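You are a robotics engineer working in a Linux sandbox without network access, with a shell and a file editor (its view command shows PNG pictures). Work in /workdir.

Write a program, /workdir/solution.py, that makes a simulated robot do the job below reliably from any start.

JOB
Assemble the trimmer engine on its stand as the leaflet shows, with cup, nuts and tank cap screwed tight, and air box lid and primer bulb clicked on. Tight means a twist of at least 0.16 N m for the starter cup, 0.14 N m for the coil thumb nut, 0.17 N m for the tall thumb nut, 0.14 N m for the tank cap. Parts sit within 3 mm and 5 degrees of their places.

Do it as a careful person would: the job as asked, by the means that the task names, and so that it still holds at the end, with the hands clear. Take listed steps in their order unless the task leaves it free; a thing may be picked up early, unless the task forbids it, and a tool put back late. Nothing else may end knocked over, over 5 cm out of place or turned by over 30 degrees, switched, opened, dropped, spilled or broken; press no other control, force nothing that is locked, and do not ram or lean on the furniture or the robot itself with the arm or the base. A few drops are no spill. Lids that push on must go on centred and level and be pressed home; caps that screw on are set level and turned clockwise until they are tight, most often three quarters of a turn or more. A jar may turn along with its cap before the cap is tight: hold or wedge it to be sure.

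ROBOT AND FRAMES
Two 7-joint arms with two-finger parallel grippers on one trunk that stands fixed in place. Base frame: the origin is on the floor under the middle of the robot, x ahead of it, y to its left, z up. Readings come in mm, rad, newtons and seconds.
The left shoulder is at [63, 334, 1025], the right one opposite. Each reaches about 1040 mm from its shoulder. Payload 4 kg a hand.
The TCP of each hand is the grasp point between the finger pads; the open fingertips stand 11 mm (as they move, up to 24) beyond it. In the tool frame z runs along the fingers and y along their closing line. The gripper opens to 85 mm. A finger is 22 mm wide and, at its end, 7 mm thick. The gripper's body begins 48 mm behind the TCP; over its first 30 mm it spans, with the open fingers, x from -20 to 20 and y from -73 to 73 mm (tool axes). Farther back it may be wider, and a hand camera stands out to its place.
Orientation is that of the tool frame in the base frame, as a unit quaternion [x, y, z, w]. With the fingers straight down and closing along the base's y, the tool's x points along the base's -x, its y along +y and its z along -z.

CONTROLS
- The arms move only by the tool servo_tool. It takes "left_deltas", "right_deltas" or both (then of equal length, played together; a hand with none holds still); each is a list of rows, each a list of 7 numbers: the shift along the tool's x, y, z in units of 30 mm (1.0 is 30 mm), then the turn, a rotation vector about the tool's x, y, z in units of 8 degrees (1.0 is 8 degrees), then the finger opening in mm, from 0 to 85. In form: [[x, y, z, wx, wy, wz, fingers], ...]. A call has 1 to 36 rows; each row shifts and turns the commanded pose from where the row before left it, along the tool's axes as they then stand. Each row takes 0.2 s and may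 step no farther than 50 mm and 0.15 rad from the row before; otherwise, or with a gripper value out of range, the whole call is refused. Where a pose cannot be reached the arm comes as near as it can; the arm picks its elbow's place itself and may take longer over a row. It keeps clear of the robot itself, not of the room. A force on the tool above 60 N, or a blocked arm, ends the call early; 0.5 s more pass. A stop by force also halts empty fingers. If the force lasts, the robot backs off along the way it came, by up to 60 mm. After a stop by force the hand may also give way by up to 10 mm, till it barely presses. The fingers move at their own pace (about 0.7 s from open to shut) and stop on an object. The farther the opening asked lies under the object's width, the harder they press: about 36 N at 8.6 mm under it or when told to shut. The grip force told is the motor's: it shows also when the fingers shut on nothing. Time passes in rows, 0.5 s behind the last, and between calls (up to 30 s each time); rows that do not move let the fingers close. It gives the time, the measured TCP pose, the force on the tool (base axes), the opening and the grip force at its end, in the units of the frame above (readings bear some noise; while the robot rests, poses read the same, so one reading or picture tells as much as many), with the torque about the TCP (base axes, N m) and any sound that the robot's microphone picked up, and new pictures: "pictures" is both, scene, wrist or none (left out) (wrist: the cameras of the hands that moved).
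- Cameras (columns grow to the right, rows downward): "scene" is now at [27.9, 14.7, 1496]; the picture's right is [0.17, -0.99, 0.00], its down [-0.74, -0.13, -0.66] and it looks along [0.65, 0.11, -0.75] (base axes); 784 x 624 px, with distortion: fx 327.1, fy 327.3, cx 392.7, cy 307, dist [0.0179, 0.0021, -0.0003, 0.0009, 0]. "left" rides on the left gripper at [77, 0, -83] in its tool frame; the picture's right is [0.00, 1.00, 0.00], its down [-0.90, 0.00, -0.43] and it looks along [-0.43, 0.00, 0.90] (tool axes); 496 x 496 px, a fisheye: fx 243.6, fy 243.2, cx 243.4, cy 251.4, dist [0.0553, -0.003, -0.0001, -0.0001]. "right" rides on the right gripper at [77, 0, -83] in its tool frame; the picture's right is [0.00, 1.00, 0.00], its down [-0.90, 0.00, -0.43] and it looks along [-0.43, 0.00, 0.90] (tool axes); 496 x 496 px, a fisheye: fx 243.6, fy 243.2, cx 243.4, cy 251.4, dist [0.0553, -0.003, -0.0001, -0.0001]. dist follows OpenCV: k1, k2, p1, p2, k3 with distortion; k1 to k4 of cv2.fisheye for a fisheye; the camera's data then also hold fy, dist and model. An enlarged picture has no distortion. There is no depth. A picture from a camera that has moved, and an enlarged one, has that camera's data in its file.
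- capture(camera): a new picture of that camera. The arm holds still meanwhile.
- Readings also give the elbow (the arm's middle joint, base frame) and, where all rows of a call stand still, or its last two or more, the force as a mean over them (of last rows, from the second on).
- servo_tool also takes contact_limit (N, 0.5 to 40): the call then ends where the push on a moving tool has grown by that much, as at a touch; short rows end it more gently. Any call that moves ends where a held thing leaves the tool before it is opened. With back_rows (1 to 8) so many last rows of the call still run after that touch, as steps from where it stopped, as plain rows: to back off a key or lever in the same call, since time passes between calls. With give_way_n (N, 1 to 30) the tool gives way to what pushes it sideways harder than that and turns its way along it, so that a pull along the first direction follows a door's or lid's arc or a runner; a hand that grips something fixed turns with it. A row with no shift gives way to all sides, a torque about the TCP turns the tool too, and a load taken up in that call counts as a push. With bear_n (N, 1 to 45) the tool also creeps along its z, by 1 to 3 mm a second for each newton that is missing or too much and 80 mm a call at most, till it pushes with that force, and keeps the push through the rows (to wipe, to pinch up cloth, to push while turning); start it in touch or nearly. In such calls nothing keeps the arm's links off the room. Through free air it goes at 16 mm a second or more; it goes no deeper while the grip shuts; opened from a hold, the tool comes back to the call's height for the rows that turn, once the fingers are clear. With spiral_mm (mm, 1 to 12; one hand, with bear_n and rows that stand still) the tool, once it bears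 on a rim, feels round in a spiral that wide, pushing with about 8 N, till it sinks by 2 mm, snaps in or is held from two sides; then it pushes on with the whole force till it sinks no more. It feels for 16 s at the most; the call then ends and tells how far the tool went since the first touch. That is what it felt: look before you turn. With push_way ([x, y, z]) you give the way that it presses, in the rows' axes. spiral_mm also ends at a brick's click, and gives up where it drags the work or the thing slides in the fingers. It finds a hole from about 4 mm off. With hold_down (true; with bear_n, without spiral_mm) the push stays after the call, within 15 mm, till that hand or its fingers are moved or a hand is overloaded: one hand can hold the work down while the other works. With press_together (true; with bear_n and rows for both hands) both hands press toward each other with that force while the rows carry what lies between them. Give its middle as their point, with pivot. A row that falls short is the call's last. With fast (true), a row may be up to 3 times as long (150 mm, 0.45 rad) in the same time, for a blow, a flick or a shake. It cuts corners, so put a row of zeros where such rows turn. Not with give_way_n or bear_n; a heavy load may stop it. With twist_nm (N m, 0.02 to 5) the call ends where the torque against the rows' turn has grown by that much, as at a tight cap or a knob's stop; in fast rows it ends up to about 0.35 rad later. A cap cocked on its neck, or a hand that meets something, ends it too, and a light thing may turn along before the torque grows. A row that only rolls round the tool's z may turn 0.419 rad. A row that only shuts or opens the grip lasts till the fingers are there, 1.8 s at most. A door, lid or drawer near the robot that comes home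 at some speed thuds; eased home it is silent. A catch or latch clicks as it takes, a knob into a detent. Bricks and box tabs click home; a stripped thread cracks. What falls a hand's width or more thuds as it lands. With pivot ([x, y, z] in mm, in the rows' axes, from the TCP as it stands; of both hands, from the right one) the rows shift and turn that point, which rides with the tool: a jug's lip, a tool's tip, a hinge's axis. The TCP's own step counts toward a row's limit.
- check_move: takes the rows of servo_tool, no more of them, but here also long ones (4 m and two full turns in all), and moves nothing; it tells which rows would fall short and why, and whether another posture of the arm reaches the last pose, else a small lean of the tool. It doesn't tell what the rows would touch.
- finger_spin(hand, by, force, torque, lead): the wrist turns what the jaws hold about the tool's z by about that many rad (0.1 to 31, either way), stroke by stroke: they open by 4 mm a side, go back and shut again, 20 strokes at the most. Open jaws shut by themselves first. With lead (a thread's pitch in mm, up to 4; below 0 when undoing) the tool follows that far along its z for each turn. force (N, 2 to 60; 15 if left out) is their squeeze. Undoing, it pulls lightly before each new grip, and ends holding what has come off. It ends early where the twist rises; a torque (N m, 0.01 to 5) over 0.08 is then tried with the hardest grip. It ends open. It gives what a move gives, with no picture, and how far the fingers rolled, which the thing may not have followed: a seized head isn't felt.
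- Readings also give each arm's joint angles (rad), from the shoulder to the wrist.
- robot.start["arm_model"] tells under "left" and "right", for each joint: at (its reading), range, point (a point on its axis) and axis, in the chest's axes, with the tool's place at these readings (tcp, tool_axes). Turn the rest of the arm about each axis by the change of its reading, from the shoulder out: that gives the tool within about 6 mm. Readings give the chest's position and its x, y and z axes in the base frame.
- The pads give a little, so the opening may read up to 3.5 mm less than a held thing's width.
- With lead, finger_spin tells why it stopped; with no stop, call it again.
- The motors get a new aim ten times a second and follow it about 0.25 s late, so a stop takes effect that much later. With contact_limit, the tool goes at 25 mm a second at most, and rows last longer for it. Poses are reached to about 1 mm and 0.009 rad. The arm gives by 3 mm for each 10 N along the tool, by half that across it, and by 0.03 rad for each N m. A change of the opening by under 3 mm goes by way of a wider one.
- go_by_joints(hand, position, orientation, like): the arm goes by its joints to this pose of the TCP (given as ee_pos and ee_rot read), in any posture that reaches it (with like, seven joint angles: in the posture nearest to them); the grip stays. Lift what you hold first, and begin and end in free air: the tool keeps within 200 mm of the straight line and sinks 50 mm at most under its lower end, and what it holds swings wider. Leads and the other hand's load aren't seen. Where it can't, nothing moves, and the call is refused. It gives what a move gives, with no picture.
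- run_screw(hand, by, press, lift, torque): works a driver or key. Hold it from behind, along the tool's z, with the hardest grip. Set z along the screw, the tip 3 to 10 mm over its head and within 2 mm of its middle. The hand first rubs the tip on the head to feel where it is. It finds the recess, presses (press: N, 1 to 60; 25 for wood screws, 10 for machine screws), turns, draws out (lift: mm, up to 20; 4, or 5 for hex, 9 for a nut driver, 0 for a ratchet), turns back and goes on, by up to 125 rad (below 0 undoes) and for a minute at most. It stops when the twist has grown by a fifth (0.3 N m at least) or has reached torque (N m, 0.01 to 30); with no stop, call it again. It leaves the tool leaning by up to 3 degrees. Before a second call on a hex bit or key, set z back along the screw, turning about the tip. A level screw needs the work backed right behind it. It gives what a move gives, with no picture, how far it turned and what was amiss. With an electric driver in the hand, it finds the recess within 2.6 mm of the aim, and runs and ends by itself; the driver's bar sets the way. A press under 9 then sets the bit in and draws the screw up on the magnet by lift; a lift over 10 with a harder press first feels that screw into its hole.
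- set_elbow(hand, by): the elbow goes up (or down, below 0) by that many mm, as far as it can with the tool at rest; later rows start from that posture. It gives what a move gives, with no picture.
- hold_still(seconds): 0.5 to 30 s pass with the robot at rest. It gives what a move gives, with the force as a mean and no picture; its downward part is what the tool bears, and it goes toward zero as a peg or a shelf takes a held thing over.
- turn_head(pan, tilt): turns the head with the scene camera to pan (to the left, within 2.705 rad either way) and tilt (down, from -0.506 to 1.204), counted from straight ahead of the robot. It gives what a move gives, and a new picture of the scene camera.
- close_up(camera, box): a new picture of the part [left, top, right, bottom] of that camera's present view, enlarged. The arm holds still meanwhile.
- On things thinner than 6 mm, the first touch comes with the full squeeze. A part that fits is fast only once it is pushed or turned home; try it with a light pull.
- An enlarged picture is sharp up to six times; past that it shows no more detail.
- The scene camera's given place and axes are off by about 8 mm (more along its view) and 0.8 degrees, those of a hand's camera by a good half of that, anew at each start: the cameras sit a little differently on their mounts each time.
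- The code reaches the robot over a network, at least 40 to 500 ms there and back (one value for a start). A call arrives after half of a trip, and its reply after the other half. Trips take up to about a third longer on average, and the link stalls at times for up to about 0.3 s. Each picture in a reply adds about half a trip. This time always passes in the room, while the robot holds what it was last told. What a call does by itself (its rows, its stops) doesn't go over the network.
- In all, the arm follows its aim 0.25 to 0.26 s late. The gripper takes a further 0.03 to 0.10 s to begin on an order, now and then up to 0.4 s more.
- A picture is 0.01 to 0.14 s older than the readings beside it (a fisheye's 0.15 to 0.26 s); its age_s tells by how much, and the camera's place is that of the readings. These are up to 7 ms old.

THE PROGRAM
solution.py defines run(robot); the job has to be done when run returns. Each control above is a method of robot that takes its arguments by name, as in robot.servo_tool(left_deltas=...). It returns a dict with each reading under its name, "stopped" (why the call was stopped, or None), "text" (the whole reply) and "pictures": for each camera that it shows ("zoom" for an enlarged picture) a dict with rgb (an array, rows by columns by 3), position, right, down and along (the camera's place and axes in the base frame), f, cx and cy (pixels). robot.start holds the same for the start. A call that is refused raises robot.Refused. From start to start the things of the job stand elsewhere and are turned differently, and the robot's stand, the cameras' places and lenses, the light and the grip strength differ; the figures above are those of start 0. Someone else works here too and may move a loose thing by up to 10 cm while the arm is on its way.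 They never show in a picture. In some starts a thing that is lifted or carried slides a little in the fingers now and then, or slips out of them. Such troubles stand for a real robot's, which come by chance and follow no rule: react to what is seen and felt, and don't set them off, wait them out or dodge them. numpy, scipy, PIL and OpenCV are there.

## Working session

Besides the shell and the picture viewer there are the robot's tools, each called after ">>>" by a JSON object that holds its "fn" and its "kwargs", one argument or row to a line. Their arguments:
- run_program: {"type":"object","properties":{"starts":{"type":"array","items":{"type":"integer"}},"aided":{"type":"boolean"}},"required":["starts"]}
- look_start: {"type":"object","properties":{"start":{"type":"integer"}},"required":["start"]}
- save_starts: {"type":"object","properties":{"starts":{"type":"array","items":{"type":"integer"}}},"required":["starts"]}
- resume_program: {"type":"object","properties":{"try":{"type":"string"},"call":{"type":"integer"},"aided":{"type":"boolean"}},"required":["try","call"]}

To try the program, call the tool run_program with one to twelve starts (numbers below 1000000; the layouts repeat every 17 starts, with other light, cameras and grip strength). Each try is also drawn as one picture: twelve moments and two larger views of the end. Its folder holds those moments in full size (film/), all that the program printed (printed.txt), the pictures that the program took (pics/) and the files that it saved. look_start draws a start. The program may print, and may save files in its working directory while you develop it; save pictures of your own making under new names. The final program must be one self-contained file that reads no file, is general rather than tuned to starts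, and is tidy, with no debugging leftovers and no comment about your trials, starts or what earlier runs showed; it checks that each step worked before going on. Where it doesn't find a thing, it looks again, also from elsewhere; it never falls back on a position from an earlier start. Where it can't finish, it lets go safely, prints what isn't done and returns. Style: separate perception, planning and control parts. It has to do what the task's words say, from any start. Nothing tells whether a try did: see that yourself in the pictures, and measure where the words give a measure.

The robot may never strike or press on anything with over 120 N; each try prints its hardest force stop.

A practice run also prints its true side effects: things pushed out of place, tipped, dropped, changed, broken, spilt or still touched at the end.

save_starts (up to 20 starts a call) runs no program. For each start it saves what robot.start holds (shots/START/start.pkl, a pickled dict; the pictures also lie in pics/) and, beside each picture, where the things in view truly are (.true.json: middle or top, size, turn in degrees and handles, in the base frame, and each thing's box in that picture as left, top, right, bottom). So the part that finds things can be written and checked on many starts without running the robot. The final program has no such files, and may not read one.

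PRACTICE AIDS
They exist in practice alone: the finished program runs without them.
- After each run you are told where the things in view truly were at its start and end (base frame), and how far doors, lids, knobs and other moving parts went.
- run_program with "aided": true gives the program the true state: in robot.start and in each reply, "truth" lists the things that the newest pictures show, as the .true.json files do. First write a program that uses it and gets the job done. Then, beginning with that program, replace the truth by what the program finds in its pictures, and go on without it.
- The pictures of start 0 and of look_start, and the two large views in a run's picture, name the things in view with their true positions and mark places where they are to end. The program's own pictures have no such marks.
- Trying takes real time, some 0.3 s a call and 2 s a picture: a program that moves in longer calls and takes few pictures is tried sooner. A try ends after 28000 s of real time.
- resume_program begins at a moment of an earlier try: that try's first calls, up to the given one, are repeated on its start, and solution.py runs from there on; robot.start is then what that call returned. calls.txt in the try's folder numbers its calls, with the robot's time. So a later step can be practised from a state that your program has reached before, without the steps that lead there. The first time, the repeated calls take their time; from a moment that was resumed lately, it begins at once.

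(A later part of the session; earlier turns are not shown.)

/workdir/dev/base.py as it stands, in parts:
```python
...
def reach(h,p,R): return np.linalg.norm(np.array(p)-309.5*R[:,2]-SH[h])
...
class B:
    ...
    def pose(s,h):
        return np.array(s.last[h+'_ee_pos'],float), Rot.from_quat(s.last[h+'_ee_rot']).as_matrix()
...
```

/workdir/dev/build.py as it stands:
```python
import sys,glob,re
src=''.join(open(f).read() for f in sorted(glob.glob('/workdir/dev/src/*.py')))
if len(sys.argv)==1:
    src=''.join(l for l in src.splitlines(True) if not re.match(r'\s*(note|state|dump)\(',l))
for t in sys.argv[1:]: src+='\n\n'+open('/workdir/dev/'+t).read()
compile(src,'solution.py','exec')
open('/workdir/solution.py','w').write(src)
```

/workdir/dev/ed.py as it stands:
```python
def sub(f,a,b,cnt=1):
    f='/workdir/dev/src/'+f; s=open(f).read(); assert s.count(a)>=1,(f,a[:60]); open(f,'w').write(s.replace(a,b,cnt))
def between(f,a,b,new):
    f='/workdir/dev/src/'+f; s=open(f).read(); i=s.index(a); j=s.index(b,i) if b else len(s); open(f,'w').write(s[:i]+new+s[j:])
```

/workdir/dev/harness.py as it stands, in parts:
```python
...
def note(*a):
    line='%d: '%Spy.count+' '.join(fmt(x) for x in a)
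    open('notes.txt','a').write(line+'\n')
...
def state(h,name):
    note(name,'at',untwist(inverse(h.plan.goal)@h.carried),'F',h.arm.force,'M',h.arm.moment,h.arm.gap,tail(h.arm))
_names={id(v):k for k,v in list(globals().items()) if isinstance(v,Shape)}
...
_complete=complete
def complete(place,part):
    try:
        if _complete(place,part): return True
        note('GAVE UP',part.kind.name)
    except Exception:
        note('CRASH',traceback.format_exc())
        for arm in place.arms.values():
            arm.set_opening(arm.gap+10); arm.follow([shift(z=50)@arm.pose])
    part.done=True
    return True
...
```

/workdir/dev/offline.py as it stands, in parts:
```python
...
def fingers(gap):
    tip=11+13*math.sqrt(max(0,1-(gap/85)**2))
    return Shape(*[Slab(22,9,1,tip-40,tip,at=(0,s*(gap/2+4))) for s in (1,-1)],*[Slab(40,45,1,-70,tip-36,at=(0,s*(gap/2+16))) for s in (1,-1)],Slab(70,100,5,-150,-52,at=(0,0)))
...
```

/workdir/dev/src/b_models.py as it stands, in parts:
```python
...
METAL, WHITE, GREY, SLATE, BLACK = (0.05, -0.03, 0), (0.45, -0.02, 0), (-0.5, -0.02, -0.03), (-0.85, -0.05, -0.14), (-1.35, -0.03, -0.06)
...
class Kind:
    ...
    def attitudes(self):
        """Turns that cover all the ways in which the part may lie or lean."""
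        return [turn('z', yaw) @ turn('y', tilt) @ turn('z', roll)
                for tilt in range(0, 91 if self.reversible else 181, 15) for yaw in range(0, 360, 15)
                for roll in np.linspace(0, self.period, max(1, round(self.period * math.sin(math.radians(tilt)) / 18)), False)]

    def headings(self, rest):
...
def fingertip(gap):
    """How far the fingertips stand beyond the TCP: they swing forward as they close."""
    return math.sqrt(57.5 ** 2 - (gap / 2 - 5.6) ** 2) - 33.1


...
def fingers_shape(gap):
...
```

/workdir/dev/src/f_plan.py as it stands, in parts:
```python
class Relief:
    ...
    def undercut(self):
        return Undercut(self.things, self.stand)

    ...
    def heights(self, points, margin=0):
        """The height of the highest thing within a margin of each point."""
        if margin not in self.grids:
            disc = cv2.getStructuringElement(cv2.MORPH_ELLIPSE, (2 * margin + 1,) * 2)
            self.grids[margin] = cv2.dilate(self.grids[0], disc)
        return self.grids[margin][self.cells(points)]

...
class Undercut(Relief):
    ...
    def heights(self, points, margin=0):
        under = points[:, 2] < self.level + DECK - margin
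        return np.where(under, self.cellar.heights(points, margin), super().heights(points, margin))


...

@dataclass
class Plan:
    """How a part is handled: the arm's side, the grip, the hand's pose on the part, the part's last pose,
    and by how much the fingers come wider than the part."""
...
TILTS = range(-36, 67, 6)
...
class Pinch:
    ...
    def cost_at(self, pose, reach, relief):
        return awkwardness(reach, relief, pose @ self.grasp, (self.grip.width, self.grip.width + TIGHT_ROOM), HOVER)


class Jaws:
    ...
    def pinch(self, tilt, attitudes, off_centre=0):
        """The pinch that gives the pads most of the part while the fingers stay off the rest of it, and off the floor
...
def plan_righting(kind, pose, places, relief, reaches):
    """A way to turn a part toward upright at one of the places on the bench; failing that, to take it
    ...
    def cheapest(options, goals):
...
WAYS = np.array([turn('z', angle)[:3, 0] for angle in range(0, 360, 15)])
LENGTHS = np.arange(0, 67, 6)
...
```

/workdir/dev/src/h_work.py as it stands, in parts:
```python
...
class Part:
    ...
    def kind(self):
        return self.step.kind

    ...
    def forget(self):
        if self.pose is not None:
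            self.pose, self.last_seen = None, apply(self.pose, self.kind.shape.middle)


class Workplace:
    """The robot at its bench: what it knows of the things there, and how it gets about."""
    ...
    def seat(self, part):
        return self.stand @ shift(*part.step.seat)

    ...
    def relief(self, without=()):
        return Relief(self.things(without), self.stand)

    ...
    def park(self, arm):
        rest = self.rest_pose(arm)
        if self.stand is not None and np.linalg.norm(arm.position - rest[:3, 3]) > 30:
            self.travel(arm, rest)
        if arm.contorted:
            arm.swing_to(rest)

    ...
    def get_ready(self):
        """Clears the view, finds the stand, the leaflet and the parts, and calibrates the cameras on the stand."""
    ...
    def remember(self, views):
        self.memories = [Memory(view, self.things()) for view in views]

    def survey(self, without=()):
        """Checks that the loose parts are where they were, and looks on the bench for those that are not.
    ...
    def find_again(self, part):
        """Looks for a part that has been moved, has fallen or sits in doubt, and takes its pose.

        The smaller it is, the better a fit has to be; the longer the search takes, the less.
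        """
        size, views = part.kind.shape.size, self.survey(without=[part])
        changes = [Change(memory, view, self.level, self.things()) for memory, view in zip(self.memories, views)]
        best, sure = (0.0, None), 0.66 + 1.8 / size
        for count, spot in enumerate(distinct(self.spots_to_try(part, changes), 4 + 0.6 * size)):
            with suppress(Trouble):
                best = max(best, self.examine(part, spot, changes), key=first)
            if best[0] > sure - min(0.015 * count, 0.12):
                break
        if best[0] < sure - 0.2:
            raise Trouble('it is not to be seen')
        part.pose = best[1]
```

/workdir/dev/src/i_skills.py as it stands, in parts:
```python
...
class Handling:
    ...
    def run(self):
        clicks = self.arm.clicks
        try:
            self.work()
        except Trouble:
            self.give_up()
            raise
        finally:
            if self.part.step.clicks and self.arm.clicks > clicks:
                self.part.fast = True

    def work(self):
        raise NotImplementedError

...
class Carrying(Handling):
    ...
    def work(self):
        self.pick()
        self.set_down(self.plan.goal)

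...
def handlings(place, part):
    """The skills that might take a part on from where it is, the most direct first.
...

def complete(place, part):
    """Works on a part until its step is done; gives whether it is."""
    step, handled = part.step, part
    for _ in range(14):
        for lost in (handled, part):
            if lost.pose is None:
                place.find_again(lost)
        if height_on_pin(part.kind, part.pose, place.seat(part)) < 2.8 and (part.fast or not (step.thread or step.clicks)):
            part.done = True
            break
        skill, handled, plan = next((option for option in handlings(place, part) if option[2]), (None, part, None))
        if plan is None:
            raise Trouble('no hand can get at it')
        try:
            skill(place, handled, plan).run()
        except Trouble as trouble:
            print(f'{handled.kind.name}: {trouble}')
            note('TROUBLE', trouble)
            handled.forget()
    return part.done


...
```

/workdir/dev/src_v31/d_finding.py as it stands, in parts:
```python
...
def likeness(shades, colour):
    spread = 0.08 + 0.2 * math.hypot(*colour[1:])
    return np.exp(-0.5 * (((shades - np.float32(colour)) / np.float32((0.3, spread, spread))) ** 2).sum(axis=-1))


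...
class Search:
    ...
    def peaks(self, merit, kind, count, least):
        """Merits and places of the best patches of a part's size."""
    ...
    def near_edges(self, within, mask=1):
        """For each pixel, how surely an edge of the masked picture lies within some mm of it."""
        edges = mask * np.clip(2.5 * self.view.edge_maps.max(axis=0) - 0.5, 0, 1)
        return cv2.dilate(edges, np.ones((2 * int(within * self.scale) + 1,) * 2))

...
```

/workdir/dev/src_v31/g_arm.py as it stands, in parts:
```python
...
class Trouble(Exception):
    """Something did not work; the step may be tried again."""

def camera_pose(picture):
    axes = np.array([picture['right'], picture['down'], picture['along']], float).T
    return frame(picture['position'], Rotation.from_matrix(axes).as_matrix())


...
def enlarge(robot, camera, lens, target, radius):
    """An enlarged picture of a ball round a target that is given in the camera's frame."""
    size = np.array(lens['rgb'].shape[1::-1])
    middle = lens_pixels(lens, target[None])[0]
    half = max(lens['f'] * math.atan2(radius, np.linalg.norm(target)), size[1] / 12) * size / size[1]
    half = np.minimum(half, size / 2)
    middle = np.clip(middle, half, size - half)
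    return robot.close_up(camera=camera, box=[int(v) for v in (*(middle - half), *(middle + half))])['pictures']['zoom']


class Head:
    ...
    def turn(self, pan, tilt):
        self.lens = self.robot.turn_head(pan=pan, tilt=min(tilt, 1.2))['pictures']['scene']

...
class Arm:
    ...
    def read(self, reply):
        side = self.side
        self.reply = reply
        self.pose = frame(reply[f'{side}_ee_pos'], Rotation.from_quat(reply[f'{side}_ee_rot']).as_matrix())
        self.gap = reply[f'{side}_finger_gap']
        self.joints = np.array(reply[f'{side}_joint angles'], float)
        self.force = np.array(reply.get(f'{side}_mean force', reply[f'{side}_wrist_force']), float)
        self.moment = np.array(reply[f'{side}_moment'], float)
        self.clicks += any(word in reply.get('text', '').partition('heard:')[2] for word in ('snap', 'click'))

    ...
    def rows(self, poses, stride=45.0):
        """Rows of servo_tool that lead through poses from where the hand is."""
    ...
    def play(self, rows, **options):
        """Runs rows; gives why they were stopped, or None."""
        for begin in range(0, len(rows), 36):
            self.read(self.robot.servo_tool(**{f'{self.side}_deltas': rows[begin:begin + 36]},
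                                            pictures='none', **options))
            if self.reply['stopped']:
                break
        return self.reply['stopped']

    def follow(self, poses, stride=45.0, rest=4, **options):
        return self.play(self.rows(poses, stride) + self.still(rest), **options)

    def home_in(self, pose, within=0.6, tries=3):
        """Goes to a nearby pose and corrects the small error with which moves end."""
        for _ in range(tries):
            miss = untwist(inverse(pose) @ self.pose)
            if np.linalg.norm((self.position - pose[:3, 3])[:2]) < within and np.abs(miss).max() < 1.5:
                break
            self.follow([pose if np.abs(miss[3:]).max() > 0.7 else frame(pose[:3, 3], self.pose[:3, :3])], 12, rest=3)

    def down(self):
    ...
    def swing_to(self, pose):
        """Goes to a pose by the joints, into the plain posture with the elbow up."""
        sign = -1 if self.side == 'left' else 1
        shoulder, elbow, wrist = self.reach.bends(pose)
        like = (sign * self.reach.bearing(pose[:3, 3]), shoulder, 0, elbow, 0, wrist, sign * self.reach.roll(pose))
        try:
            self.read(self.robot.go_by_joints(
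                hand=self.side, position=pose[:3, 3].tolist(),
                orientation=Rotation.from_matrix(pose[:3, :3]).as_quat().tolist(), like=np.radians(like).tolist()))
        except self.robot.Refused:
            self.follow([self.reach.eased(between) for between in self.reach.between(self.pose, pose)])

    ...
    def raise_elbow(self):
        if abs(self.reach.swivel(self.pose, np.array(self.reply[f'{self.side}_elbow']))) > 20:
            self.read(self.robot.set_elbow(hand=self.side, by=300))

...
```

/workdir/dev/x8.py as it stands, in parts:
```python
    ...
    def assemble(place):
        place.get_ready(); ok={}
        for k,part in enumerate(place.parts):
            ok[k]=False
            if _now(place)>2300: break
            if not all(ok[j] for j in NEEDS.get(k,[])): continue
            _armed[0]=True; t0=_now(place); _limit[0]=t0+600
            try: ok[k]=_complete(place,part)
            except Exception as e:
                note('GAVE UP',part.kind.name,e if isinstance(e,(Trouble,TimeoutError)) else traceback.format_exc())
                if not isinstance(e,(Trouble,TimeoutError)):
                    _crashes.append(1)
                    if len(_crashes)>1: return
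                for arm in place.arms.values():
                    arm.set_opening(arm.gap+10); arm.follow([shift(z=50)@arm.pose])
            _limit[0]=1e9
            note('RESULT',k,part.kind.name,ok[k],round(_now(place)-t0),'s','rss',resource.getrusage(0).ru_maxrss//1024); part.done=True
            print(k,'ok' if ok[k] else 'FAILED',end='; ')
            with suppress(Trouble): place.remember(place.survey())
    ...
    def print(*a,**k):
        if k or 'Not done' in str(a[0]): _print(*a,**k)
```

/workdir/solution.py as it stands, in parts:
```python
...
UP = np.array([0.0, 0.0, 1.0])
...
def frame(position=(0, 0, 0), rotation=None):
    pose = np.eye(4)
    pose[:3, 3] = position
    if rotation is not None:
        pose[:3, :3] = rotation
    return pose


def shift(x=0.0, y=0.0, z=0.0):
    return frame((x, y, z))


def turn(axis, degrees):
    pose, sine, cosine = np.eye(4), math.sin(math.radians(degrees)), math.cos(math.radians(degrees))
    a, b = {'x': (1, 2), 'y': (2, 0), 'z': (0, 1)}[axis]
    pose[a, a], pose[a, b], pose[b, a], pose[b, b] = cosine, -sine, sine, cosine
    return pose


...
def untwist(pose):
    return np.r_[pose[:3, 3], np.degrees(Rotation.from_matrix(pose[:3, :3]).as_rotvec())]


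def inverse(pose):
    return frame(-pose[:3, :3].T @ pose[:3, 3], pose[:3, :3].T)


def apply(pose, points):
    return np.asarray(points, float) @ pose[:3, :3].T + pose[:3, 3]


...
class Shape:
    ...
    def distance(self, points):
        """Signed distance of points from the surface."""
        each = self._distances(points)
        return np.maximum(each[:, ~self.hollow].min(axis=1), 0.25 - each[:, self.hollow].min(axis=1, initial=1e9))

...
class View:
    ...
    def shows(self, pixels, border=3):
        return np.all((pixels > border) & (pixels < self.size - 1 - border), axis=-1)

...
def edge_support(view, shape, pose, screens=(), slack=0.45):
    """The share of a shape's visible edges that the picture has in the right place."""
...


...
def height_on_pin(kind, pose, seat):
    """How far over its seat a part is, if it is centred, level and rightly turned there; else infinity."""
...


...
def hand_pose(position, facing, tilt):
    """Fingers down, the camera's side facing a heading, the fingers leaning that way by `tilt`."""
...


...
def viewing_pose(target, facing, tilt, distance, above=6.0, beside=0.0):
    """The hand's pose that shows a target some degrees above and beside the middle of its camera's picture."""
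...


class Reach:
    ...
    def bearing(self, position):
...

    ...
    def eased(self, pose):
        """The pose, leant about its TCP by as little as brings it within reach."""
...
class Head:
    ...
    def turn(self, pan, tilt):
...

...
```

```bash
cd /workdir/dev; cp -r src src_v32; cat > /tmp/e1.py <<'EOF'
from ed import *
sub('g_arm.py','''def camera_pose(picture):''','''def order(robot, control, **arguments):
    """Calls one of the robot's controls."""
    try:
        return getattr(robot, control)(**arguments)
    except robot.Refused as refusal:
        raise Trouble(f'{control} was refused: {refusal}') from refusal


def camera_pose(picture):''')
sub('g_arm.py','''    return robot.close_up(camera=camera, box=[int(v) for v in (*(middle - half), *(middle + half))])['pictures']['zoom']''',
'''    box = [int(edge) for edge in (*(middle - half), *(middle + half))]
    return order(robot, 'close_up', camera=camera, box=box)['pictures']['zoom']''')
sub('g_arm.py','''self.robot.turn_head(pan=pan, tilt=min(tilt, 1.2))['pictures']['scene']''','''order(self.robot, 'turn_head', pan=pan, tilt=min(tilt, 1.2))['pictures']['scene']''')
sub('g_arm.py','''            self.read(self.robot.servo_tool(**{f'{self.side}_deltas': rows[begin:begin + 36]},
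                                            pictures='none', **options))
''','''            options[f'{self.side}_deltas'] = rows[begin:begin + 36]
            self.read(order(self.robot, 'servo_tool', pictures='none', **options))
''')
sub('g_arm.py','''            self.read(self.robot.go_by_joints(
                hand=self.side, position=pose[:3, 3].tolist(),
                orientation=Rotation.from_matrix(pose[:3, :3]).as_quat().tolist(), like=np.radians(like).tolist()))
        except self.robot.Refused:
''','''            self.read(order(self.robot, 'go_by_joints', hand=self.side, like=np.radians(like).tolist(),
                            position=pose[:3, 3].tolist(),
                            orientation=Rotation.from_matrix(pose[:3, :3]).as_quat().tolist()))
        except Trouble:
''')
sub('g_arm.py','''self.read(self.robot.set_elbow(hand=self.side, by=300))''','''self.read(order(self.robot, 'set_elbow', hand=self.side, by=300))''')
sub('g_arm.py','''        self.moment = np.array(reply[f'{side}_moment'], float)
''','')
sub('g_arm.py','''            self.follow([pose if np.abs(miss[3:]).max() > 0.7 else frame(pose[:3, 3], self.pose[:3, :3])], 12, rest=3)
''','''            askew = np.abs(miss[3:]).max() > 0.7
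            self.follow([pose if askew else frame(pose[:3, 3], self.pose[:3, :3])], 12, rest=3)
''')
sub('i_skills.py','''            self.work()
        except Trouble:
''','''            self.work()
        except Exception:
''')
between('i_skills.py','def complete(place, part):',None,'''def is_home(place, part):
    """Whether a part is on its seat, and fast there if it has to be."""
    seated = height_on_pin(part.kind, part.pose, place.seat(part)) < 2.8
    return seated and (part.fast or not (part.step.thread or part.step.clicks))


def complete(place, part):
    """Works on a part until its step is done."""
    handled = part
    for _ in range(15):
        for lost in (handled, part):
            if lost.pose is None:
                place.find_again(lost)
        if is_home(place, part):
            part.done = True
            return
        skill, handled, plan = next((option for option in handlings(place, part) if option[2]), (None, part, None))
        if plan is None:
            raise Trouble(f'no hand can get at the {part.kind.name}')
        try:
            skill(place, handled, plan).run()
        except Trouble as trouble:
            print(f'{handled.kind.name}: {trouble}')
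            note('TROUBLE', trouble)
            handled.forget()
    raise Trouble(f'the {part.kind.name} does not go into its place')


def assemble(place):
    place.get_ready()
    for part in place.parts:
        complete(place, part)
        with suppress(Trouble):
            place.remember(place.survey())


def run(robot):
    place = Workplace(robot)
    try:
        assemble(place)
    except Exception as trouble:
        print(f'Stopped: {trouble}')
    for arm in place.arms.values():
        with suppress(Trouble):
            place.park(arm)
    left = [part.kind.name for part in place.parts if not part.done]
    print('Not done: ' + ', '.join(left) if left else 'The engine is assembled.')
''')
sub('h_work.py',"raise Trouble('it is not to be seen')","raise Trouble(f'the {part.kind.name} is not to be seen')")
EOF
python3 /tmp/e1.py 2>&1 || PYTHONPATH=/workdir/dev python3 /tmp/e1.py
sed -i "s/,'M',h.arm.moment,/,'M',np.array(h.arm.reply[h.arm.side+'_moment'],float),/" harness.py
python3 - <<'EOF'
s=open('/workdir/dev/harness.py').read()
s=s.replace("""        if _complete(place,part): return True
        note('GAVE UP',part.kind.name)
""","""        _complete(place,part); return True
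""")
open('/workdir/dev/harness.py','w').write(s)
s=open('/workdir/dev/x8.py').read()
s=s.replace("try: ok[k]=_complete(place,part)","try: _complete(place,part); ok[k]=True")
open('/workdir/dev/x8.py','w').write(s)
EOF
python3 build.py; awk 'length>120{print FILENAME": "FNR": "length": "$0}' /workdir/solution.py; python3 -m pyflakes /workdir/solution.py 2>&1 | head; wc /workdir/solution.py
```

```text
Traceback (most recent call last):
  File "/tmp/e1.py", line 1, in <module>
    from ed import *
ModuleNotFoundError: No module named 'ed'
/workdir/solution.py: 312: 137: METAL, WHITE, GREY, SLATE, BLACK = (0.05, -0.03, 0), (0.45, -0.02, 0), (-0.5, -0.02, -0.03), (-0.85, -0.05, -0.14), (-1.35, -0.03, -0.06)
/workdir/solution.py: 362: 127:                 for roll in np.linspace(0, self.period, max(1, round(self.period * math.sin(math.radians(tilt)) / 18)), False)]
/workdir/solution.py: 702: 122:     """Some of the edge points and tangents that a shape shows from a direction, and the share of its edges that shows."""
/workdir/solution.py: 890: 122:         merit = self.news * self.near_edges(2 + 0.15 * kind.shape.size) * (0.3 + 0.7 * likeness(self.shades, kind.colour))
/workdir/solution.py: 1134: 123:                 layers += [(z, points[points[:, 2] > z - 12, :2]) for z in np.arange(top, bottom, -12) if bottom < ceiling]
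/workdir/solution.py: 1212: 125:     return hand_pose((*grip.at, touch), facing, tilt) @ shift(-grip.aside, 0, (touch - tip) / cosine - fingertip(grip.width))
/workdir/solution.py: 1311: 123:         solid = np.any([shape.distance(apply(self.hand, np.c_[x, np.full(len(x), side * (grip.width / 2 + out)), z])) < 0.2
/workdir/solution.py: 1334: 124:         best = np.argmax(np.minimum(touch, 10) + 1.5 * room * (touch >= 3) - 0.03 * np.hypot(aside - off_centre, depth - 8))
/workdir/solution.py: 1336: 121:         if touch[best] < 3 or fingers_shape(round(width + 2)).distance(apply(inverse(grasp), self.surface)).min() < -0.3:
/workdir/solution.py: 1389: 126:     return filter(None, (jaws.pinch(tilt, (pose, pose), off_centre) for tilt, off_centre in product(TILTS[1::2], (0, -6, 6))))
/workdir/solution.py: 1432: 126:     plan = cheapest(keeping, lambda pinch, reach: ((cost + pinch.cost_at(goal, reach, relief), goal) for cost, goal in stops))
/workdir/solution.py: 1445: 125:     points, costs, enough = apply(pose, kind.shape.cloud), np.full((len(WAYS), len(LENGTHS)), math.inf), kind.shape.size + 25
/workdir/solution.py: 1501: 125:             going = going[(relief.undercut.heights(moved, 1) < moved[:, 2] - 0.5).reshape(-1, len(fingers[::3])).all(axis=1)]
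/workdir/solution.py: 1521: 128:         poses = [viewing_pose(spot, reach.bearing(spot) + aside, tilt, distance, *off) for off in ((6, 0), (22, -24), (22, 24))]
/workdir/solution.py: 1897: 128:                 poses.append(arm.reach.eased(viewing_pose(target, arm.reach.bearing(target) + aside, tilt, distance + farther)))
/workdir/solution.py: 2102: 121:         return [[*(down * sink / count / 30).tolist(), *(down * degrees / count / 8).tolist(), self.arm.opening]] * count
/workdir/solution.py: 2178: 127:             fits.append((edge_support(view, self.shape, pose), untwist(inverse(about) @ pose @ inverse(self.carried) @ about)))
/workdir/solution.py: 2361: 122:         yield Carrying, moved, plan_righting(moved.kind, moved.pose, place.places, place.relief(without=[moved]), reaches)
python3.13: No module named pyflakes
  2410  14369 119312 /workdir/solution.py
```

```bash
cd /workdir/dev; cat > /tmp/e2.py <<'EOF'
from ed import *
between('b_models.py','METAL, WHITE, GREY','\n\n@dataclass','''METAL, WHITE, GREY = (0.05, -0.03, 0), (0.45, -0.02, 0), (-0.5, -0.02, -0.03)
SLATE, BLACK = (-0.85, -0.05, -0.14), (-1.35, -0.03, -0.06)
BEIGE, CREAM, GOLD, BRASS = (-0.1, 0.02, 0.04), (0, 0.03, 0.19), (-0.42, 0.1, 0.6), (-0.32, 0.19, 0.79)
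YELLOW, ORANGE, BLUE, TEAL = (-0.35, 0.2, 1.65), (-0.28, 0.36, 0.75), (-0.41, -0.62, -0.56), (-0.37, -0.72, -0.13)
''')
sub('b_models.py','''        return [turn('z', yaw) @ turn('y', tilt) @ turn('z', roll)
                for tilt in range(0, 91 if self.reversible else 181, 15) for yaw in range(0, 360, 15)
                for roll in np.linspace(0, self.period, max(1, round(self.period * math.sin(math.radians(tilt)) / 18)), False)]
''','''        def rolls(tilt):
            return np.linspace(0, self.period, max(1, round(self.period * math.sin(math.radians(tilt)) / 18)), False)

        return [turn('z', yaw) @ turn('y', tilt) @ turn('z', roll)
                for tilt in range(0, 91 if self.reversible else 181, 15)
                for yaw in range(0, 360, 15) for roll in rolls(tilt)]
''')
sub('d_finding.py','"""Some of the edge points and tangents that a shape shows from a direction, and the share of its edges that shows."""','"""Some edge points and tangents that a shape shows from a direction, and the share of its edges that shows."""')
sub('d_finding.py','''        merit = self.news * self.near_edges(2 + 0.15 * kind.shape.size) * (0.3 + 0.7 * likeness(self.shades, kind.colour))
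        return self.peaks(merit, kind, count, 0.03)
''','''        edges, colour = self.near_edges(2 + 0.15 * kind.shape.size), likeness(self.shades, kind.colour)
        return self.peaks(self.news * edges * (0.3 + 0.7 * colour), kind, count, 0.03)
''')
sub('f_plan.py','''                layers += [(z, points[points[:, 2] > z - 12, :2]) for z in np.arange(top, bottom, -12) if bottom < ceiling]
''','''                if bottom < ceiling:
                    layers += [(z, points[points[:, 2] > z - 12, :2]) for z in np.arange(top, bottom, -12)]
''')
sub('f_plan.py','''    return hand_pose((*grip.at, touch), facing, tilt) @ shift(-grip.aside, 0, (touch - tip) / cosine - fingertip(grip.width))
''','''    forward = (touch - tip) / cosine - fingertip(grip.width)
    return hand_pose((*grip.at, touch), facing, tilt) @ shift(-grip.aside, 0, forward)
''')
sub('f_plan.py','''        solid = np.any([shape.distance(apply(self.hand, np.c_[x, np.full(len(x), side * (grip.width / 2 + out)), z])) < 0.2
                        for side, out in product((1, -1), (1.2, 4, 7, 10))], axis=0)
''','''        planes = [side * (grip.width / 2 + out) for side, out in product((1, -1), (1.2, 4, 7, 10))]
        solid = np.any([shape.distance(apply(self.hand, np.c_[x, np.full(len(x), y), z])) < 0.2 for y in planes], 0)
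''')
sub('f_plan.py','''        best = np.argmax(np.minimum(touch, 10) + 1.5 * room * (touch >= 3) - 0.03 * np.hypot(aside - off_centre, depth - 8))
''','''        astray = np.hypot(aside - off_centre, depth - 8)
        best = np.argmax(np.minimum(touch, 10) + 1.5 * room * (touch >= 3) - 0.03 * astray)
''')
sub('f_plan.py','''        if touch[best] < 3 or fingers_shape(round(width + 2)).distance(apply(inverse(grasp), self.surface)).min() < -0.3:
''','''        fingers = fingers_shape(round(width + 2))
        if touch[best] < 3 or fingers.distance(apply(inverse(grasp), self.surface)).min() < -0.3:
''')
sub('f_plan.py','''    return filter(None, (jaws.pinch(tilt, (pose, pose), off_centre) for tilt, off_centre in product(TILTS[1::2], (0, -6, 6))))
''','''    pinches = (jaws.pinch(tilt, (pose, pose), off_centre) for tilt, off_centre in product(TILTS[1::2], (0, -6, 6)))
    return filter(None, pinches)
''')
sub('f_plan.py','''    plan = cheapest(keeping, lambda pinch, reach: ((cost + pinch.cost_at(goal, reach, relief), goal) for cost, goal in stops))
''','''    plan = cheapest(keeping, lambda pinch, reach: ((cost + pinch.cost_at(goal, reach, relief), goal)
                                                   for cost, goal in stops))
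''')
sub('f_plan.py','''    points, costs, enough = apply(pose, kind.shape.cloud), np.full((len(WAYS), len(LENGTHS)), math.inf), kind.shape.size + 25
''','''    points, enough = apply(pose, kind.shape.cloud), kind.shape.size + 25
    costs = np.full((len(WAYS), len(LENGTHS)), math.inf)
''')
sub('f_plan.py','''            going = going[(relief.undercut.heights(moved, 1) < moved[:, 2] - 0.5).reshape(-1, len(fingers[::3])).all(axis=1)]
''','''            free = relief.undercut.heights(moved, 1) < moved[:, 2] - 0.5
            going = going[free.reshape(-1, len(fingers[::3])).all(axis=1)]
''')
sub('f_plan.py','''        poses = [viewing_pose(spot, reach.bearing(spot) + aside, tilt, distance, *off) for off in ((6, 0), (22, -24), (22, 24))]
''','''        facing = reach.bearing(spot) + aside
        poses = [viewing_pose(spot, facing, tilt, distance, *off) for off in ((6, 0), (22, -24), (22, 24))]
''')
sub('h_work.py','''                poses.append(arm.reach.eased(viewing_pose(target, arm.reach.bearing(target) + aside, tilt, distance + farther)))
''','''                facing = arm.reach.bearing(target) + aside
                poses.append(arm.reach.eased(viewing_pose(target, facing, tilt, distance + farther)))
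''')
sub('i_skills.py','''        return [[*(down * sink / count / 30).tolist(), *(down * degrees / count / 8).tolist(), self.arm.opening]] * count
''','''        row = [*(down * sink / count / 30).tolist(), *(down * degrees / count / 8).tolist(), self.arm.opening]
        return [row] * count
''')
sub('i_skills.py','''            fits.append((edge_support(view, self.shape, pose), untwist(inverse(about) @ pose @ inverse(self.carried) @ about)))
''','''            slide = untwist(inverse(about) @ pose @ inverse(self.carried) @ about)
            fits.append((edge_support(view, self.shape, pose), slide))
''')
sub('i_skills.py','''        yield Carrying, moved, plan_righting(moved.kind, moved.pose, place.places, place.relief(without=[moved]), reaches)
''','''        around = place.relief(without=[moved])
        yield Carrying, moved, plan_righting(moved.kind, moved.pose, place.places, around, reaches)
''')
EOF
PYTHONPATH=/workdir/dev python3 /tmp/e2.py; python3 build.py; awk 'length>120{print FILENAME": "FNR": "length": "$0}' /workdir/solution.py
cat > /workdir/dev/unused.py <<'EOF'
import ast,re,collections
s=open('/workdir/solution.py').read(); t=ast.parse(s)
defs=collections.Counter(); uses=collections.Counter()
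for n in ast.walk(t):
    if isinstance(n,(ast.FunctionDef,ast.ClassDef)): defs[n.name]+=1
    elif isinstance(n,ast.Name):
        (defs if isinstance(n.ctx,ast.Store) else uses)[n.id]+=1
    elif isinstance(n,ast.Attribute):
        (defs if isinstance(n.ctx,ast.Store) else uses)[n.attr]+=1
    elif isinstance(n,ast.alias): defs[n.name]+=1
    elif isinstance(n,ast.keyword) and n.arg: uses[n.arg]+=0
print('unused global-ish',[d for d in defs if not uses[d] and not d.startswith('__')])
for f in ast.walk(t):
    if isinstance(f,ast.FunctionDef):
        st={n.id for n in ast.walk(f) if isinstance(n,ast.Name) and isinstance(n.ctx,ast.Store)}|{a.arg for a in f.args.args}
        ld={n.id for n in ast.walk(f) if isinstance(n,ast.Name) and isinstance(n.ctx,ast.Load)}
        if st-ld-{'_','self'}: print(f.name,st-ld-{'_','self'})
import builtins
names={n.id for n in ast.walk(t) if isinstance(n,ast.Name) and isinstance(n.ctx,ast.Load)}
args={a.arg for n in ast.walk(t) if isinstance(n,ast.arguments) for a in n.args+n.kwonlyargs+[x for x in (n.vararg,n.kwarg) if x]}
print('undefined',[n for n in names if not defs[n] and n not in args and not hasattr(builtins,n) and n not in('np','trouble','refusal')])
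EOF
python3 unused.py; grep -n "note(\|state(\|dump(\|open(" /workdir/solution.py
```

```text
unused global-ish ['numpy', '_']
spots {'known'}
undefined []
```

>>> {"fn": "run_program", "kwargs": {
  "starts": [44,45,46,47,48]
}}

```text
start 44: the program ran to its end; ended at 1777 s after 709 calls; force stops 0; side effects: none; picture: runs/032_start44/film.png
truly, at the start (base frame, mm): finned flywheel middle [568.0, 322.0, 754.0], turned -101.0 degrees; coil spacer middle [529.0, 171.0, 745.0], turned -102.0 degrees; coil spacer middle [596.0, 170.0, 745.0], turned -101.0 degrees; ignition coil middle [575.0, -107.0, 749.0], turned -104.0 degrees; fan cover middle [763.0, 370.0, 771.0], turned -94.0 degrees; pull starter middle [785.0, -171.0, 756.0], turned -102.0 degrees; pleated filter middle [661.0, -122.0, 749.0], turned -76.0 degrees; tank mount middle [619.0, 404.0, 749.0], turned -115.0 degrees; tank mount middle [522.0, 460.0, 749.0], turned -53.0 degrees; fuel tank middle [782.0, 535.0, 773.0], turned -119.0 degrees; starter cup middle [560.0, 224.0, 748.0], turned -103.0 degrees; coil thumb nut middle [520.0, 90.0, 751.0], turned -95.0 degrees; coil thumb nut middle [565.0, 14.0, 751.0], turned -104.0 degrees; tall thumb nut middle [629.0, -324.0, 752.0], turned -98.0 degrees; tall thumb nut middle [789.0, -349.0, 752.0], turned -77.0 degrees; air box lid middle [626.0, -235.0, 750.0], turned -113.0 degrees
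truly, at the end (base frame, mm): finned flywheel middle [695.0, 100.0, 817.0], turned -122.0 degrees; ignition coil middle [757.0, 100.0, 819.0], turned -90.0 degrees; fan cover middle [715.0, 100.0, 831.0], turned -90.0 degrees; pull starter middle [681.0, 100.0, 869.0], turned -90.0 degrees; pleated filter middle [761.0, -16.0, 795.0], turned -90.0 degrees; tank mount middle [769.0, 222.0, 769.0], turned -136.0 degrees; tank mount middle [661.0, 222.0, 769.0], turned -91.0 degrees; fuel tank middle [715.0, 222.0, 801.0], turned -91.0 degrees; starter cup middle [695.0, 100.0, 840.0], turned -85.0 degrees; coil thumb nut middle [757.0, 126.0, 829.0], turned -89.0 degrees; coil thumb nut middle [757.0, 74.0, 829.0], turned -87.0 degrees; tall thumb nut middle [695.0, 36.0, 871.0], turned -44.0 degrees; tall thumb nut middle [695.0, 164.0, 871.0], turned -62.0 degrees; air box lid middle [761.0, -16.0, 799.0], turned -90.0 degrees; primer bulb middle [691.0, -16.0, 797.0], turned -36.0 degrees; tank cap middle [715.0, 222.0, 829.0], turned -89.0 degrees
starter cup: tightened to 0.26 N m or more
coil thumb nut: tightened to 0.22 N m or more
coil thumb nut: tightened to 0.22 N m or more
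tank cap: tightened to 0.22 N m or more
tall thumb nut: tightened to 0.27 N m or more
tall thumb nut: tightened to 0.27 N m or more
The engine is assembled.

start 45: the program ran to its end; ended at 1946 s after 715 calls; force stops 0; side effects: none; picture: runs/032_start45/film.png
truly, at the start (base frame, mm): finned flywheel middle [580.0, 328.0, 754.0], turned -76.0 degrees; coil spacer middle [557.0, 77.0, 745.0], turned -126.0 degrees; coil spacer middle [534.0, 25.0, 745.0], turned -113.0 degrees; ignition coil middle [560.0, -118.0, 749.0], turned -83.0 degrees; fan cover middle [756.0, 347.0, 771.0], turned -112.0 degrees; pull starter middle [794.0, -164.0, 756.0], turned -87.0 degrees; pleated filter middle [684.0, -154.0, 749.0], turned -79.0 degrees; tank mount middle [531.0, 431.0, 749.0], turned -117.0 degrees; tank mount middle [611.0, 462.0, 749.0], turned -127.0 degrees; fuel tank middle [762.0, 503.0, 773.0], turned -95.0 degrees; starter cup middle [534.0, 215.0, 748.0], turned -76.0 degrees; coil thumb nut middle [514.0, 157.0, 751.0], turned -92.0 degrees; coil thumb nut middle [608.0, 65.0, 751.0], turned -124.0 degrees; tall thumb nut middle [791.0, -344.0, 752.0], turned -97.0 degrees; tall thumb nut middle [715.0, -352.0, 752.0], turned -106.0 degrees; air box lid middle [656.0, -233.0, 750.0], turned -75.0 degrees
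truly, at the end (base frame, mm): finned flywheel middle [695.0, 100.0, 817.0], turned -96.0 degrees; coil spacer middle [757.0, 126.0, 805.0], turned -117.0 degrees; coil spacer middle [756.0, 74.0, 805.0], turned -102.0 degrees; ignition coil middle [757.0, 100.0, 819.0], turned -90.0 degrees; fan cover middle [716.0, 100.0, 831.0], turned -90.0 degrees; pull starter middle [682.0, 100.0, 869.0], turned -90.0 degrees; pleated filter middle [761.0, -16.0, 795.0], turned -90.0 degrees; tank mount middle [769.0, 222.0, 769.0], turned -136.0 degrees; tank mount middle [661.0, 222.0, 769.0], turned -136.0 degrees; fuel tank middle [715.0, 222.0, 801.0], turned -91.0 degrees; starter cup middle [695.0, 100.0, 840.0], turned -59.0 degrees; coil thumb nut middle [757.0, 126.0, 829.0], turned -89.0 degrees; coil thumb nut middle [757.0, 74.0, 829.0], turned -157.0 degrees; tall thumb nut middle [695.0, 164.0, 871.0], turned -79.0 degrees; tall thumb nut middle [695.0, 36.0, 871.0], turned -52.0 degrees; air box lid middle [761.0, -16.0, 799.0], turned -90.0 degrees
starter cup: tightened to 0.26 N m or more
coil thumb nut: it is not where it was
coil thumb nut: tightened to 0.22 N m or more
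coil thumb nut: tightened to 0.22 N m or more
tank cap: tightened to 0.22 N m or more
tall thumb nut: tightened to 0.27 N m or more
tall thumb nut: tightened to 0.27 N m or more
The engine is assembled.

start 46: the program ran to its end; ended at 1841 s after 721 calls; force stops 0; side effects: none; picture: runs/032_start46/film.png
truly, at the start (base frame, mm): finned flywheel middle [557.0, 314.0, 754.0], turned -93.0 degrees; coil spacer middle [527.0, 132.0, 745.0], turned -73.0 degrees; coil spacer middle [542.0, 67.0, 745.0], turned -95.0 degrees; ignition coil middle [548.0, -143.0, 749.0], turned -67.0 degrees; fan cover middle [769.0, 344.0, 771.0], turned -85.0 degrees; pull starter middle [805.0, -165.0, 756.0], turned -104.0 degrees; pleated filter middle [554.0, 0.0, 749.0], turned -126.0 degrees; tank mount middle [568.0, 411.0, 749.0], turned -117.0 degrees; tank mount middle [573.0, 553.0, 749.0], turned -127.0 degrees; fuel tank middle [827.0, 512.0, 773.0], turned -97.0 degrees; starter cup middle [532.0, 218.0, 748.0], turned -102.0 degrees; coil thumb nut middle [619.0, -6.0, 751.0], turned -120.0 degrees; coil thumb nut middle [599.0, -70.0, 751.0], turned -102.0 degrees; tall thumb nut middle [709.0, -295.0, 752.0], turned -76.0 degrees; tall thumb nut middle [758.0, -324.0, 752.0], turned -83.0 degrees; air box lid middle [641.0, -221.0, 750.0], turned -78.0 degrees
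truly, at the end (base frame, mm): finned flywheel middle [695.0, 100.0, 817.0], turned -113.0 degrees; coil spacer middle [757.0, 125.0, 805.0], turned -73.0 degrees; coil spacer middle [757.0, 74.0, 805.0], turned -86.0 degrees; ignition coil middle [758.0, 100.0, 819.0], turned -89.0 degrees; fan cover middle [716.0, 100.0, 831.0], turned -90.0 degrees; pull starter middle [682.0, 100.0, 869.0], turned -90.0 degrees; pleated filter middle [761.0, -16.0, 795.0], turned -90.0 degrees; tank mount middle [661.0, 222.0, 769.0], turned -134.0 degrees; tank mount middle [769.0, 222.0, 769.0], turned -137.0 degrees; fuel tank middle [715.0, 222.0, 801.0], turned -91.0 degrees; starter cup middle [695.0, 100.0, 840.0], turned -85.0 degrees; coil thumb nut middle [757.0, 74.0, 829.0], turned -114.0 degrees; coil thumb nut middle [757.0, 126.0, 829.0], turned -91.0 degrees; tall thumb nut middle [695.0, 36.0, 871.0], turned -20.0 degrees; tall thumb nut middle [695.0, 164.0, 871.0], turned -66.0 degrees; air box lid middle [761.0, -16.0, 799.0], turned -90.0 degrees
starter cup: tightened to 0.26 N m or more
coil thumb nut: tightened to 0.22 N m or more
coil thumb nut: tightened to 0.22 N m or more
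air filter: the fingers met something beside it
tank cap: tightened to 0.22 N m or more
tall thumb nut: tightened to 0.27 N m or more
tall thumb nut: tightened to 0.27 N m or more
The engine is assembled.

start 47: the program ran to its end; ended at 1877 s after 720 calls; force stops 0; side effects: none; picture: runs/032_start47/film.png
truly, at the start (base frame, mm): finned flywheel middle [629.0, 360.0, 754.0], turned -93.0 degrees; coil spacer middle [617.0, 229.0, 745.0], turned -52.0 degrees; coil spacer middle [601.0, 157.0, 745.0], turned -59.0 degrees; ignition coil middle [576.0, -77.0, 749.0], turned -95.0 degrees; fan cover middle [766.0, 375.0, 771.0], turned -90.0 degrees; pull starter middle [847.0, -182.0, 756.0], turned -65.0 degrees; pleated filter middle [708.0, -85.0, 749.0], turned -64.0 degrees; tank mount middle [630.0, 435.0, 749.0], turned -72.0 degrees; tank mount middle [566.0, 501.0, 749.0], turned -96.0 degrees; fuel tank middle [746.0, 516.0, 773.0], turned -115.0 degrees; starter cup middle [530.0, 231.0, 748.0], turned -94.0 degrees; coil thumb nut middle [615.0, 39.0, 751.0], turned -90.0 degrees; coil thumb nut middle [578.0, 60.0, 751.0], turned -80.0 degrees; tall thumb nut middle [655.0, -324.0, 752.0], turned -97.0 degrees; tall thumb nut middle [803.0, -338.0, 752.0], turned -83.0 degrees; air box lid middle [703.0, -217.0, 750.0], turned -122.0 degrees
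truly, at the end (base frame, mm): finned flywheel middle [695.0, 100.0, 817.0], turned -113.0 degrees; coil spacer middle [758.0, 74.0, 805.0], turned -62.0 degrees; coil spacer middle [757.0, 126.0, 805.0], turned -60.0 degrees; ignition coil middle [757.0, 100.0, 819.0], turned -89.0 degrees; fan cover middle [716.0, 99.0, 831.0], turned -90.0 degrees; pull starter middle [681.0, 100.0, 869.0], turned -90.0 degrees; pleated filter middle [761.0, -16.0, 795.0], turned -90.0 degrees; tank mount middle [769.0, 222.0, 769.0], turned -90.0 degrees; tank mount middle [661.0, 222.0, 769.0], turned -137.0 degrees; fuel tank middle [715.0, 222.0, 801.0], turned -91.0 degrees; starter cup middle [695.0, 100.0, 840.0], turned -77.0 degrees; coil thumb nut middle [757.0, 74.0, 829.0], turned -90.0 degrees; coil thumb nut middle [757.0, 126.0, 829.0], turned -73.0 degrees; tall thumb nut middle [695.0, 36.0, 871.0], turned -41.0 degrees; tall thumb nut middle [695.0, 164.0, 871.0], turned -79.0 degrees; air box lid middle [761.0, -16.0, 800.0], turned -90.0 degrees
starter cup: tightened to 0.26 N m or more
coil spacer: it is not where it was
coil thumb nut: tightened to 0.22 N m or more
coil thumb nut: tightened to 0.22 N m or more
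tank cap: tightened to 0.22 N m or more
tall thumb nut: tightened to 0.27 N m or more
tall thumb nut: tightened to 0.27 N m or more
The engine is assembled.

start 48: the program ran to its end; ended at 1797 s after 753 calls; force stops 0; side effects: none; picture: runs/032_start48/film.png
truly, at the start (base frame, mm): finned flywheel middle [610.0, 317.0, 754.0], turned -87.0 degrees; coil spacer middle [533.0, 190.0, 745.0], turned -114.0 degrees; coil spacer middle [562.0, 66.0, 745.0], turned -107.0 degrees; ignition coil middle [534.0, -118.0, 749.0], turned -70.0 degrees; fan cover middle [773.0, 323.0, 771.0], turned -84.0 degrees; pull starter middle [782.0, -169.0, 756.0], turned -100.0 degrees; pleated filter middle [654.0, -126.0, 749.0], turned -97.0 degrees; tank mount middle [661.0, 453.0, 749.0], turned -91.0 degrees; tank mount middle [601.0, 548.0, 749.0], turned -125.0 degrees; fuel tank middle [817.0, 540.0, 773.0], turned -112.0 degrees; starter cup middle [607.0, 226.0, 748.0], turned -79.0 degrees; coil thumb nut middle [615.0, 94.0, 751.0], turned -79.0 degrees; coil thumb nut middle [586.0, 3.0, 751.0], turned -55.0 degrees; tall thumb nut middle [669.0, -307.0, 752.0], turned -79.0 degrees; tall thumb nut middle [759.0, -350.0, 752.0], turned -59.0 degrees; air box lid middle [622.0, -203.0, 750.0], turned -106.0 degrees
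truly, at the end (base frame, mm): finned flywheel middle [695.0, 100.0, 817.0], turned -107.0 degrees; coil spacer middle [758.0, 74.0, 805.0], turned -95.0 degrees; ignition coil middle [758.0, 100.0, 819.0], turned -90.0 degrees; fan cover middle [716.0, 99.0, 831.0], turned -90.0 degrees; pull starter middle [682.0, 100.0, 869.0], turned -90.0 degrees; pleated filter middle [761.0, -16.0, 795.0], turned -90.0 degrees; tank mount middle [661.0, 222.0, 769.0], turned -137.0 degrees; tank mount middle [769.0, 222.0, 769.0], turned -137.0 degrees; fuel tank middle [715.0, 222.0, 801.0], turned -91.0 degrees; starter cup middle [695.0, 100.0, 840.0], turned -70.0 degrees; coil thumb nut middle [757.0, 74.0, 829.0], turned -91.0 degrees; coil thumb nut middle [757.0, 126.0, 829.0], turned -47.0 degrees; tall thumb nut middle [695.0, 36.0, 871.0], turned -20.0 degrees; tall thumb nut middle [695.0, 164.0, 871.0], turned -70.0 degrees; air box lid middle [761.0, -16.0, 799.0], turned -90.0 degrees; primer bulb middle [691.0, -16.0, 796.0], turned -80.0 degrees
starter cup: tightened to 0.26 N m or more
coil thumb nut: tightened to 0.22 N m or more
coil thumb nut: tightened to 0.22 N m or more
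fuel tank: the left arm did not get there (stopped in row 22 (left hand): the held thing left the tool; the commanded pose is now the measured one)
fuel tank: it is not where it was
tank cap: tightened to 0.22 N m or more
tall thumb nut: tightened to 0.27 N m or more
tall thumb nut: tightened to 0.27 N m or more
The engine is assembled.
```

View /workdir/runs/032_start48/film.png

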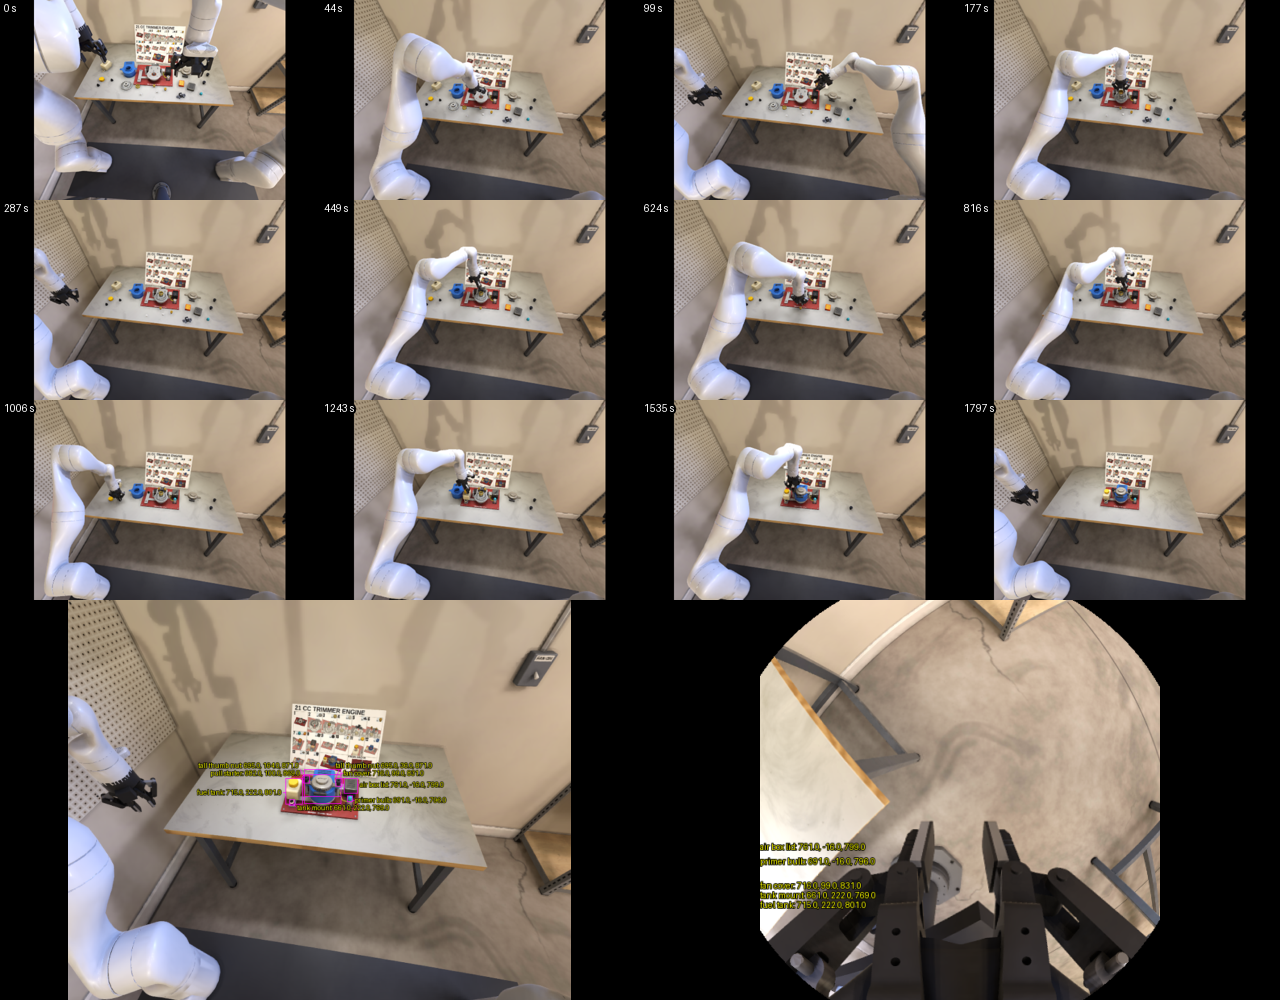

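```bash
cd /workdir; cp solution.py dev/solution_032.py; ls runs/032_start46 | head -20; grep -n -i "contact\|stopped" runs/032_start46/calls.txt | head -5; sed -n 1,3p runs/032_start46/calls.txt | cut -c1-400
```

```text
calls.txt
film
film.png
pics
printed.txt
solution.py
1 8.2 s go_by_joints
2 16.0 s go_by_joints
3 17.3 s turn_head
```

```bash
cd /workdir/dev; sed -i 's/^FULL=.*/FULL=()/' x8.py; python3 build.py harness.py x8.py; cat dn.py
```

```text
import sys,re
# dn.py run [all] : per-part drop histories (failed or long ones only)
L=open(f'/workdir/runs/{sys.argv[1]}/notes.txt').read().split('\n'); cur=[]
for l in L:
    if not re.search(r'DROP|####|TROUBLE|GAVE|RESULT|tried|truth|SLID|SPIRAL|CRASH|Error',l): continue
    l=re.sub(r'\.\d(?=[] ])','',l); l=re.sub(r'the (left|right) arm did not get there','arm:',l); l=re.sub(r'; the commanded.*|rss \d+|exp 1.00 ','',l)
    cur.append(l[:140])
    if 'RESULT' in l:
        n=sum('####' in x for x in cur); t=sum('tried' in x for x in cur)
        if 'False' in l or n>4 or t>3 or len(sys.argv)>2:
            last=None
            for x in cur[1:]:
                if 'TROUBLE dropped' in x: continue
                if 'truth' in x:
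                    k=x.split('truth')[1]
                    if k==last: continue
                    last=k
                print(x)
            print()
        else: print('   ok:',' | '.join([re.sub(r'.*DROP','',x) for x in cur if 'DROP' in x]+[re.sub(r'.*news \S+','',x) for x in cur if 'tried' in x]+[x.split('TROUBLE')[1] for x in cur if 'TROUBLE' in x and 'dropped' not in x]))
        cur=[]
```

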